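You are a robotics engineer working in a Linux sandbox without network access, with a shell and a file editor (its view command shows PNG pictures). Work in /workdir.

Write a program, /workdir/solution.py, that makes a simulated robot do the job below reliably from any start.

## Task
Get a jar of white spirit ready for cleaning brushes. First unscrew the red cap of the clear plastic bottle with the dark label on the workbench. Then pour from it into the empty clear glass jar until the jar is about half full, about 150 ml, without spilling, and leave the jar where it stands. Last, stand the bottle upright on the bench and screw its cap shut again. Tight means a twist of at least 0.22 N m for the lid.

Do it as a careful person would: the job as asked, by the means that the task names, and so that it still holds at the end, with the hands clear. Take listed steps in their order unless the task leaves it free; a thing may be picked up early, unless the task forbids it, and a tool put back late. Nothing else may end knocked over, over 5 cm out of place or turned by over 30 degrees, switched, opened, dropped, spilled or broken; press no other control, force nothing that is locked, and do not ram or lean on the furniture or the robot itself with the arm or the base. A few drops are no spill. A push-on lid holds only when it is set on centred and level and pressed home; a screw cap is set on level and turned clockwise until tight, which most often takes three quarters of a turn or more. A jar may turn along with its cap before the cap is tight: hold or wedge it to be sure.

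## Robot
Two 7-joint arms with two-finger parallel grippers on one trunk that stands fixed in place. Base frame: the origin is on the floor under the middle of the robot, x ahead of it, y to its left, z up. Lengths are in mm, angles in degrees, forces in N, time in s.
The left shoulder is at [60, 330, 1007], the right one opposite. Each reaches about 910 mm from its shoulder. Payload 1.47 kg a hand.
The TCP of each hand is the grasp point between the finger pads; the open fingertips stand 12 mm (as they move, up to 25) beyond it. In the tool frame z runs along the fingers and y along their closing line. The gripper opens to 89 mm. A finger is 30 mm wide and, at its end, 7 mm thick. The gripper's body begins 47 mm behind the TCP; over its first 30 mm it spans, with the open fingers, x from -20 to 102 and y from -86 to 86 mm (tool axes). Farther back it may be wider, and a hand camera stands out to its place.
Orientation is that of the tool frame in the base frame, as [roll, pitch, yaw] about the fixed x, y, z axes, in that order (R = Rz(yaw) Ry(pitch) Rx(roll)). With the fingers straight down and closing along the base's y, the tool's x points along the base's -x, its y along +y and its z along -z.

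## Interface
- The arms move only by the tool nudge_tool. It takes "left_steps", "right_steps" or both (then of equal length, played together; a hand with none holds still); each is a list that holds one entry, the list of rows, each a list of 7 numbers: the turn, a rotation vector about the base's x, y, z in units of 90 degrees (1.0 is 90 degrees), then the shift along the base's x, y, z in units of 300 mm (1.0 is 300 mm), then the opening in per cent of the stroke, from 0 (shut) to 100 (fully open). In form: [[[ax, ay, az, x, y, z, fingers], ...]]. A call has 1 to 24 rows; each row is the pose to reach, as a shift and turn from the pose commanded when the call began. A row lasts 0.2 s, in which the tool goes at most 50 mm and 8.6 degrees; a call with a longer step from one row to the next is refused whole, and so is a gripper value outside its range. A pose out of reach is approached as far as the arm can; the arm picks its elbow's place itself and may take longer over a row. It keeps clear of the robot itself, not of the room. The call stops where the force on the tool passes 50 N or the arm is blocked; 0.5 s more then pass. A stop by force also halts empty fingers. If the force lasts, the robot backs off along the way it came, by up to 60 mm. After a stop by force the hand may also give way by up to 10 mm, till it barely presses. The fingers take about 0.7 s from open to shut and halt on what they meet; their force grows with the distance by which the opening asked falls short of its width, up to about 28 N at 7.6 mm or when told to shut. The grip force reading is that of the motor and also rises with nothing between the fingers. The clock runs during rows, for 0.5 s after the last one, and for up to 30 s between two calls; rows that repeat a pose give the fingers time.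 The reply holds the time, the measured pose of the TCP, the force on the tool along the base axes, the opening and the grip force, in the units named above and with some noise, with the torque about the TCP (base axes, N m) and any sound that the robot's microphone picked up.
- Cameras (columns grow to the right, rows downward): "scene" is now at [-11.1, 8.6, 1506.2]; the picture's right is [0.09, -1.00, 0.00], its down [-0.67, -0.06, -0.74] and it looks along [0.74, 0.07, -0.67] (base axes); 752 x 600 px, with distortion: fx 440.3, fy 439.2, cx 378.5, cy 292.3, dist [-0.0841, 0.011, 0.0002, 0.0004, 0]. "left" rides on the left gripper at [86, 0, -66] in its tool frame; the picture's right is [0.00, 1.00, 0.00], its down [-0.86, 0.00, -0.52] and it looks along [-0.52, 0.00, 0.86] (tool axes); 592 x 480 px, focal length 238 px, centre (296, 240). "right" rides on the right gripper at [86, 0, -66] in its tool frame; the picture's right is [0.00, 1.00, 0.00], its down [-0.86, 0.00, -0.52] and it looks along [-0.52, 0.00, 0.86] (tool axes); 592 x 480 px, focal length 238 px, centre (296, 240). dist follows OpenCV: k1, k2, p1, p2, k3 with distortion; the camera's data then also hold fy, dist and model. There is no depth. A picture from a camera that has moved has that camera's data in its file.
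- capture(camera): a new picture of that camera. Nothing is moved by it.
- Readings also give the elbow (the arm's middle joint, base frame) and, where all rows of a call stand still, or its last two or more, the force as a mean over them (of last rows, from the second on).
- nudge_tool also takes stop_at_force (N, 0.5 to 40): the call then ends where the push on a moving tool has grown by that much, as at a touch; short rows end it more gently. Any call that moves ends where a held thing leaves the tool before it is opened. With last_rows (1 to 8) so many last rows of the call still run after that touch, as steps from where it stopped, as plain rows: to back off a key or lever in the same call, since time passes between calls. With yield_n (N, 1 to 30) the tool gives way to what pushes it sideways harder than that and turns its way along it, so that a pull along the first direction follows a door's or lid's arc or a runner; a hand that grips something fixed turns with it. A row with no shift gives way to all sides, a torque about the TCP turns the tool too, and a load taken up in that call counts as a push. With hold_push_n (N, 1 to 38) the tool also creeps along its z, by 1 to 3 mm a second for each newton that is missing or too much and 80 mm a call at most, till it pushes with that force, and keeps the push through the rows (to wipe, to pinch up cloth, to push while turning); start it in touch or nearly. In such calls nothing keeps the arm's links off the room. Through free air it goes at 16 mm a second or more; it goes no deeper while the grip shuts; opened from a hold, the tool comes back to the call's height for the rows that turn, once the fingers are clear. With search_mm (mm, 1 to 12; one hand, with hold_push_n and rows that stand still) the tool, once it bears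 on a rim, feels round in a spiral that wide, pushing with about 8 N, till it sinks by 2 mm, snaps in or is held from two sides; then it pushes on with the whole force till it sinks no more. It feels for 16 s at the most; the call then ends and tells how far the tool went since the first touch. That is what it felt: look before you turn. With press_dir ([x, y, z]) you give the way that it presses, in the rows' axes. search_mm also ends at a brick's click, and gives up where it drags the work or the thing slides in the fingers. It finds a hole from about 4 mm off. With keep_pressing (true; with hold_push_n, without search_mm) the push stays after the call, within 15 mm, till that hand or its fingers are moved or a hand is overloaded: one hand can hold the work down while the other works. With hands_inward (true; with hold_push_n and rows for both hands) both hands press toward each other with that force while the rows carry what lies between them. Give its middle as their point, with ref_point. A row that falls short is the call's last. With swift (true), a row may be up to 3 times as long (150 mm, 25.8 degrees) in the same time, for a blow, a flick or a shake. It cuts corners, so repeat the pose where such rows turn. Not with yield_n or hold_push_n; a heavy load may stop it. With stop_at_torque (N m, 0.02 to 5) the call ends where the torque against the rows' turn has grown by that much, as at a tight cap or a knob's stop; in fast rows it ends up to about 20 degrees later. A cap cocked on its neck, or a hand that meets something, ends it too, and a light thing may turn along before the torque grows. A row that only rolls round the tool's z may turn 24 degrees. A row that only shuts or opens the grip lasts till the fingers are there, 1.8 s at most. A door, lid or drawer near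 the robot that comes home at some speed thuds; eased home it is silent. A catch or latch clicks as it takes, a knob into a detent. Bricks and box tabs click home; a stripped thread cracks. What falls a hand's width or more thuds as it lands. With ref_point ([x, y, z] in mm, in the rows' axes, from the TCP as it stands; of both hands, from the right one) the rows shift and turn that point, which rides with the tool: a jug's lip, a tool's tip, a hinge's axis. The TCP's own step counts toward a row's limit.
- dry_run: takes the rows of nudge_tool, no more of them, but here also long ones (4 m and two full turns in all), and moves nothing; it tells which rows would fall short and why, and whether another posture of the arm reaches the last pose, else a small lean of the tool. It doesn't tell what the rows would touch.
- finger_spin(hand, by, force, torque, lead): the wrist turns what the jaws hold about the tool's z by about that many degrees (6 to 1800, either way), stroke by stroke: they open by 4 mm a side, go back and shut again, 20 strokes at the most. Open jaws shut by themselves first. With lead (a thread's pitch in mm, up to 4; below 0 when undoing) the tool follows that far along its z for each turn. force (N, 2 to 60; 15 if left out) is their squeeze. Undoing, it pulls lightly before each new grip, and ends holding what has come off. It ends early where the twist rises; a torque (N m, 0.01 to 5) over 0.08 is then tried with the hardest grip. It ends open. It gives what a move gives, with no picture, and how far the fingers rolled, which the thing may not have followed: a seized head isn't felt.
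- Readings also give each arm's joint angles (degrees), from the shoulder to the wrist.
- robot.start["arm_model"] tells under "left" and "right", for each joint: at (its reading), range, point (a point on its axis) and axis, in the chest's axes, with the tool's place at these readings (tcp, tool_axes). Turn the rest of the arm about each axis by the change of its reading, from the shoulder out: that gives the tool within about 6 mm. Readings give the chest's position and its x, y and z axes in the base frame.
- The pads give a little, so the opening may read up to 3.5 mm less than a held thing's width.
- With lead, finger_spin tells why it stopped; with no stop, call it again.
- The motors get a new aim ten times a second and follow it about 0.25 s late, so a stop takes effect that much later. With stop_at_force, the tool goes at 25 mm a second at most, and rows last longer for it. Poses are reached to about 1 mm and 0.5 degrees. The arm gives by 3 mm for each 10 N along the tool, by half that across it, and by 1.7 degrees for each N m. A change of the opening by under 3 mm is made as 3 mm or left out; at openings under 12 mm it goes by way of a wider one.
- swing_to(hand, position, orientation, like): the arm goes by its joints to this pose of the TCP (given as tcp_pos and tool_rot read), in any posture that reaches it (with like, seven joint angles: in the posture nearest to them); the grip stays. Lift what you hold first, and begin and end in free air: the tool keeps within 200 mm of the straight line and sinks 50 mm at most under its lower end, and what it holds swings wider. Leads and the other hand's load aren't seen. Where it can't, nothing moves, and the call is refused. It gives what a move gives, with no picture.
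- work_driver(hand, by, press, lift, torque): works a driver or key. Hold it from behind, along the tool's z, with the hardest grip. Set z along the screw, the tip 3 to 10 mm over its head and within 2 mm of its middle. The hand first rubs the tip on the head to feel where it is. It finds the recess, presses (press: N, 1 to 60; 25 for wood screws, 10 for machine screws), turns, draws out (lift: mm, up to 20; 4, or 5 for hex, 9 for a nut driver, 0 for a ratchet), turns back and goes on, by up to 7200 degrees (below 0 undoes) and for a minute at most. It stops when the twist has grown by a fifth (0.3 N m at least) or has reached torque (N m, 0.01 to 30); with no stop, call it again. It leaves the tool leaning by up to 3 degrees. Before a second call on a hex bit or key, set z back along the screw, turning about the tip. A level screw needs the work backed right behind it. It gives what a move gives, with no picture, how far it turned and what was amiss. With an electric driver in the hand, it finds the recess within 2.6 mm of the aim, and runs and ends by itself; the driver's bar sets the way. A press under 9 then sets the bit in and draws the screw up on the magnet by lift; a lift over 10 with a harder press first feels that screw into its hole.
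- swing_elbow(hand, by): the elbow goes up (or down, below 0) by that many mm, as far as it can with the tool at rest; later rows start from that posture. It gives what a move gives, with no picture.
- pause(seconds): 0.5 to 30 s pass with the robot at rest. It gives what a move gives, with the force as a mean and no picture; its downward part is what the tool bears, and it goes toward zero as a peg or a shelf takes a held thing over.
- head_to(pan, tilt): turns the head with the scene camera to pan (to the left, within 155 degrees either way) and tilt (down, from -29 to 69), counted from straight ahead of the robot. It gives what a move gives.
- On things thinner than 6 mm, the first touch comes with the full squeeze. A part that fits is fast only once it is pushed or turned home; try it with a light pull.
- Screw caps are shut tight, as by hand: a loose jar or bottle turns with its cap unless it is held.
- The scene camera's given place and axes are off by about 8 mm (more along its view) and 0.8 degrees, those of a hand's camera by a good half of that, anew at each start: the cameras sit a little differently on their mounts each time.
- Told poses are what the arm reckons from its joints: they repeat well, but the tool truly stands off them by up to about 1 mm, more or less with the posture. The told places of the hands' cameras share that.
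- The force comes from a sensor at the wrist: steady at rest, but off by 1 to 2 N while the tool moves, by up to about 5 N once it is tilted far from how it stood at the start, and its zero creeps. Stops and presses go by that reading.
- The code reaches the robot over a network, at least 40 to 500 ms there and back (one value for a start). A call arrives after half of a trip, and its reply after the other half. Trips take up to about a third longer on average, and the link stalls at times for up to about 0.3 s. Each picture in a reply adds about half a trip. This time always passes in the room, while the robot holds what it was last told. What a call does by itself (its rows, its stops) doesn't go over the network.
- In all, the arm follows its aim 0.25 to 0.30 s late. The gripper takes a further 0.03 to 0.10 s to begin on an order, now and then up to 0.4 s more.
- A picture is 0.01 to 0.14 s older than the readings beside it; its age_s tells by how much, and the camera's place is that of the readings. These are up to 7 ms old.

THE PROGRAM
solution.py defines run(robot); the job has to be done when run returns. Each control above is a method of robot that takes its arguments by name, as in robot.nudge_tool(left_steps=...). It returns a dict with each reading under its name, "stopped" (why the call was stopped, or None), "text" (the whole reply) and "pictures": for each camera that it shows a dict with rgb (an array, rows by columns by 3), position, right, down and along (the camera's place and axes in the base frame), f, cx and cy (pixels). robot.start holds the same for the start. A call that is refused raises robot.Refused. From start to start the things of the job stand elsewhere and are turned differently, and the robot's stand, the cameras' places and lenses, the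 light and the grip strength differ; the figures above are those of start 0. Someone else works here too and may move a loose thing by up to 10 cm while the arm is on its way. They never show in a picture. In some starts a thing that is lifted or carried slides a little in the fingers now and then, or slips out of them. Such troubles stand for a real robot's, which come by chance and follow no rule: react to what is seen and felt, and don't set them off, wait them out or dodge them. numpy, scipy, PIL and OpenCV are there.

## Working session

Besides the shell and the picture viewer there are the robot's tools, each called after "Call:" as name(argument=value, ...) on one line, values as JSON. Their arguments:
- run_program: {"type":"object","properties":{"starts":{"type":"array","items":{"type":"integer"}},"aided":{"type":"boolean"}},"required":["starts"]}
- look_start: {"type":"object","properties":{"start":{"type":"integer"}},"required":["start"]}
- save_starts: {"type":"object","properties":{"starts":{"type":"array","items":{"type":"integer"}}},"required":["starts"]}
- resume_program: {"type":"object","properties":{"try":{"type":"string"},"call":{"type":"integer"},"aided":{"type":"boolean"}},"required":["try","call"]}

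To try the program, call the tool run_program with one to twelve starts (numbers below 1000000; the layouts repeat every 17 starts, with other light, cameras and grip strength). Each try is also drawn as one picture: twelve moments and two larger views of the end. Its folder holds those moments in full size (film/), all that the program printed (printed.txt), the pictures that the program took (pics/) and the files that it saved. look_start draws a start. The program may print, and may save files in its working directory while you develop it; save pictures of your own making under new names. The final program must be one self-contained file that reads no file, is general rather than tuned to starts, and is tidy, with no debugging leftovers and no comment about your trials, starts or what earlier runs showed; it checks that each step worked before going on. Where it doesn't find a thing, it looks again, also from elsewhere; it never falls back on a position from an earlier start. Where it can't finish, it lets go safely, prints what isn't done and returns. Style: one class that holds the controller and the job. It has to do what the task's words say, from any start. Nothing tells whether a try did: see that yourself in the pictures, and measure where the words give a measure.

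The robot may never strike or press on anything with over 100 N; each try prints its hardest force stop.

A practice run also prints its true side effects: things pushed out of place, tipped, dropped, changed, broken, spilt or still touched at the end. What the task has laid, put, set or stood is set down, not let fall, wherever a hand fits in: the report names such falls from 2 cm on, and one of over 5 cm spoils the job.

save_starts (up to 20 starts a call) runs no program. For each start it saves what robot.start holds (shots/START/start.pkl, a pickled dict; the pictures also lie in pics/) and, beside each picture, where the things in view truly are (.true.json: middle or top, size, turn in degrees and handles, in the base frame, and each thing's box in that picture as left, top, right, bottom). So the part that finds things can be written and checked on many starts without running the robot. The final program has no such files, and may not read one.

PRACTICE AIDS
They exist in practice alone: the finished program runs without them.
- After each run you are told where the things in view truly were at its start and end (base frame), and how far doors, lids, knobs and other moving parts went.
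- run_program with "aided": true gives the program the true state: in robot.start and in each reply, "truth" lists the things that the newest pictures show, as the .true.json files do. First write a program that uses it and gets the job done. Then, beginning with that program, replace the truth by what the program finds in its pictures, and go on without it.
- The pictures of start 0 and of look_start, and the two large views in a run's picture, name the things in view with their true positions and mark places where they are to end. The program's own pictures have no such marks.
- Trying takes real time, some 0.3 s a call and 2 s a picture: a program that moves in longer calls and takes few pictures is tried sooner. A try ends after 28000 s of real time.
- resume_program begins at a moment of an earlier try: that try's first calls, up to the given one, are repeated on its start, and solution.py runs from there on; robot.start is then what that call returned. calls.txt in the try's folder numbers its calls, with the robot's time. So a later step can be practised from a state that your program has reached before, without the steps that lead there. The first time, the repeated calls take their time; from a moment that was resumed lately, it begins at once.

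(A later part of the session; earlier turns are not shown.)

View /workdir/runs/041_start446/film.png

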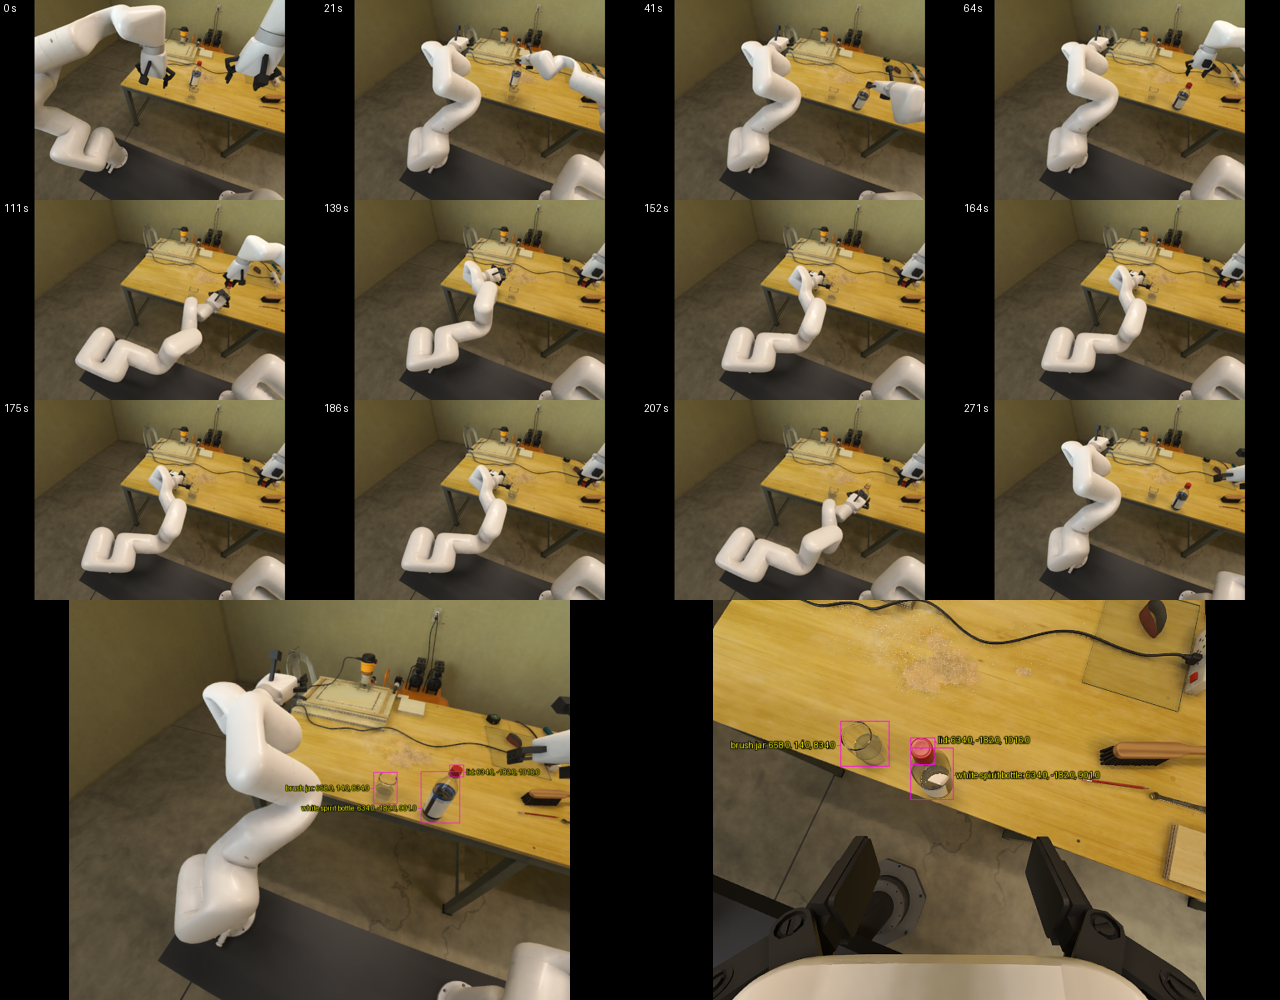

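View /tmp/a.png

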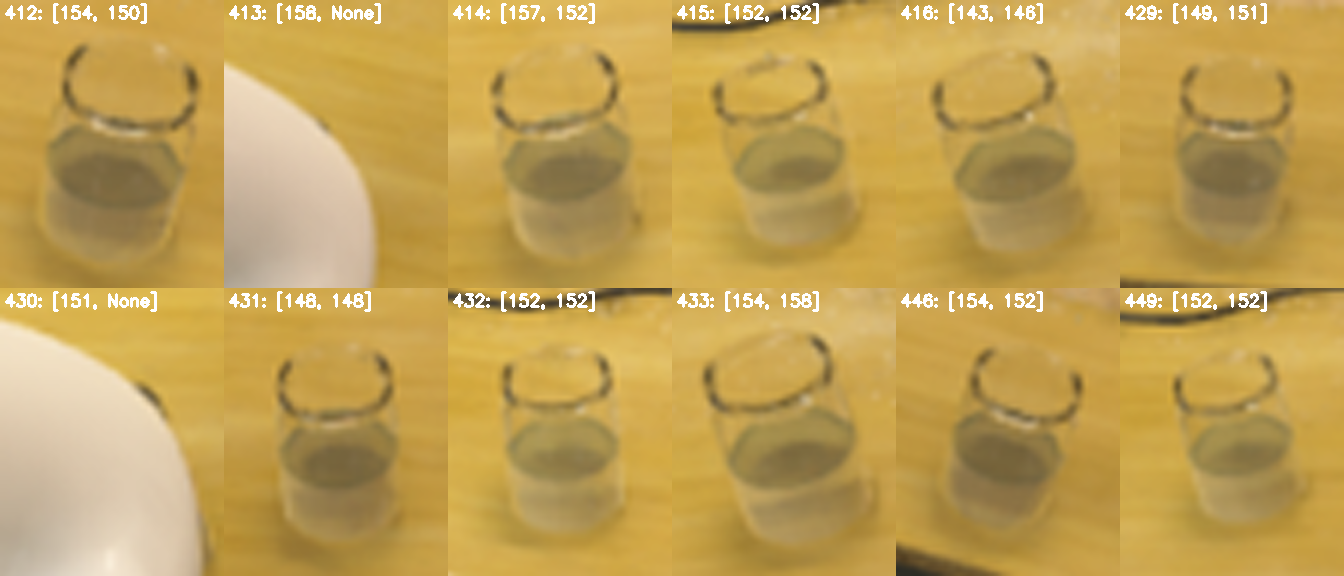

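View /workdir/runs/041_start413/film.png

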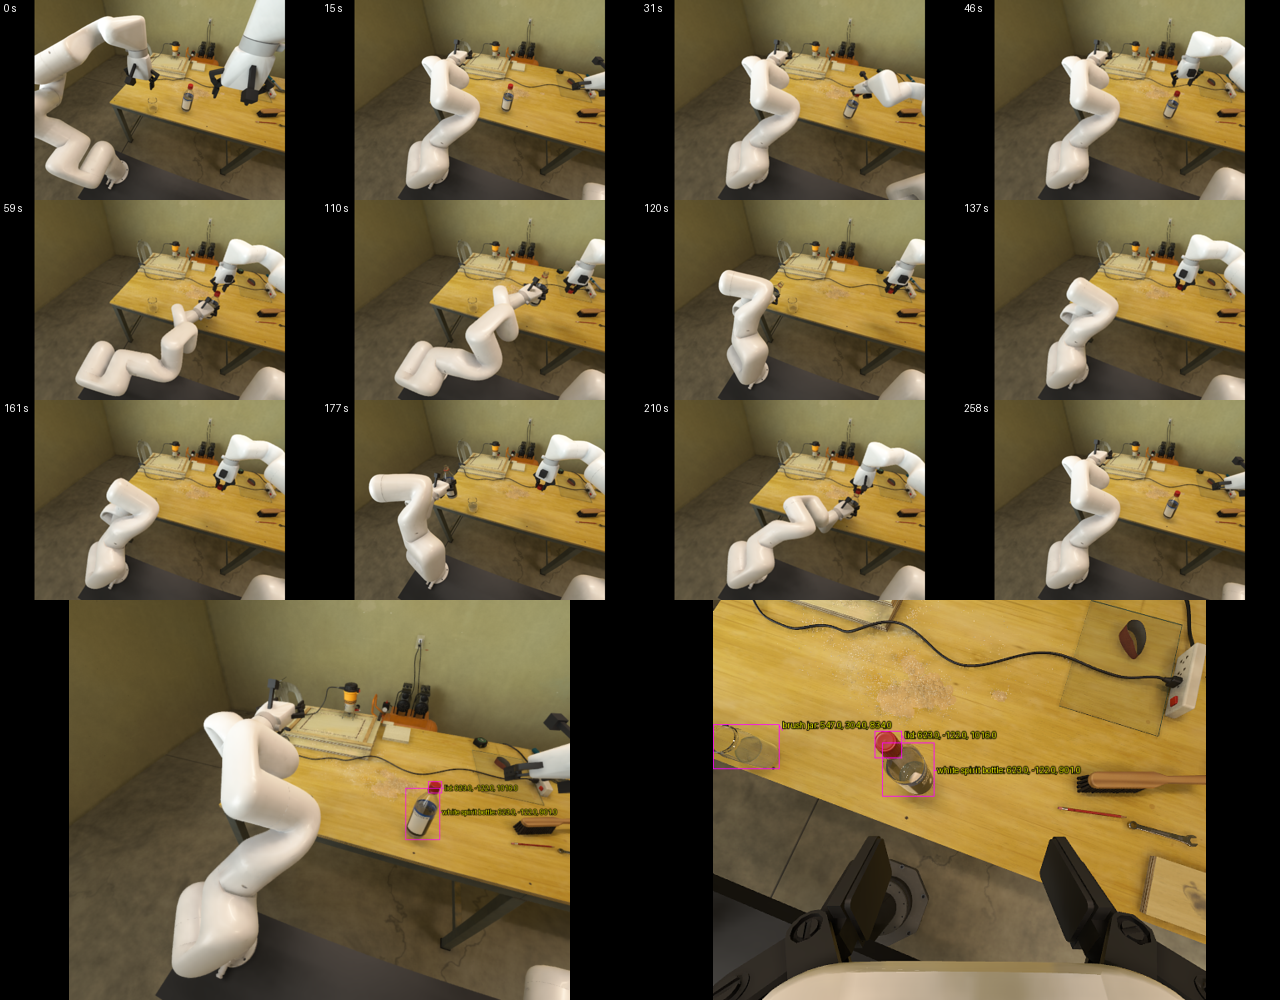

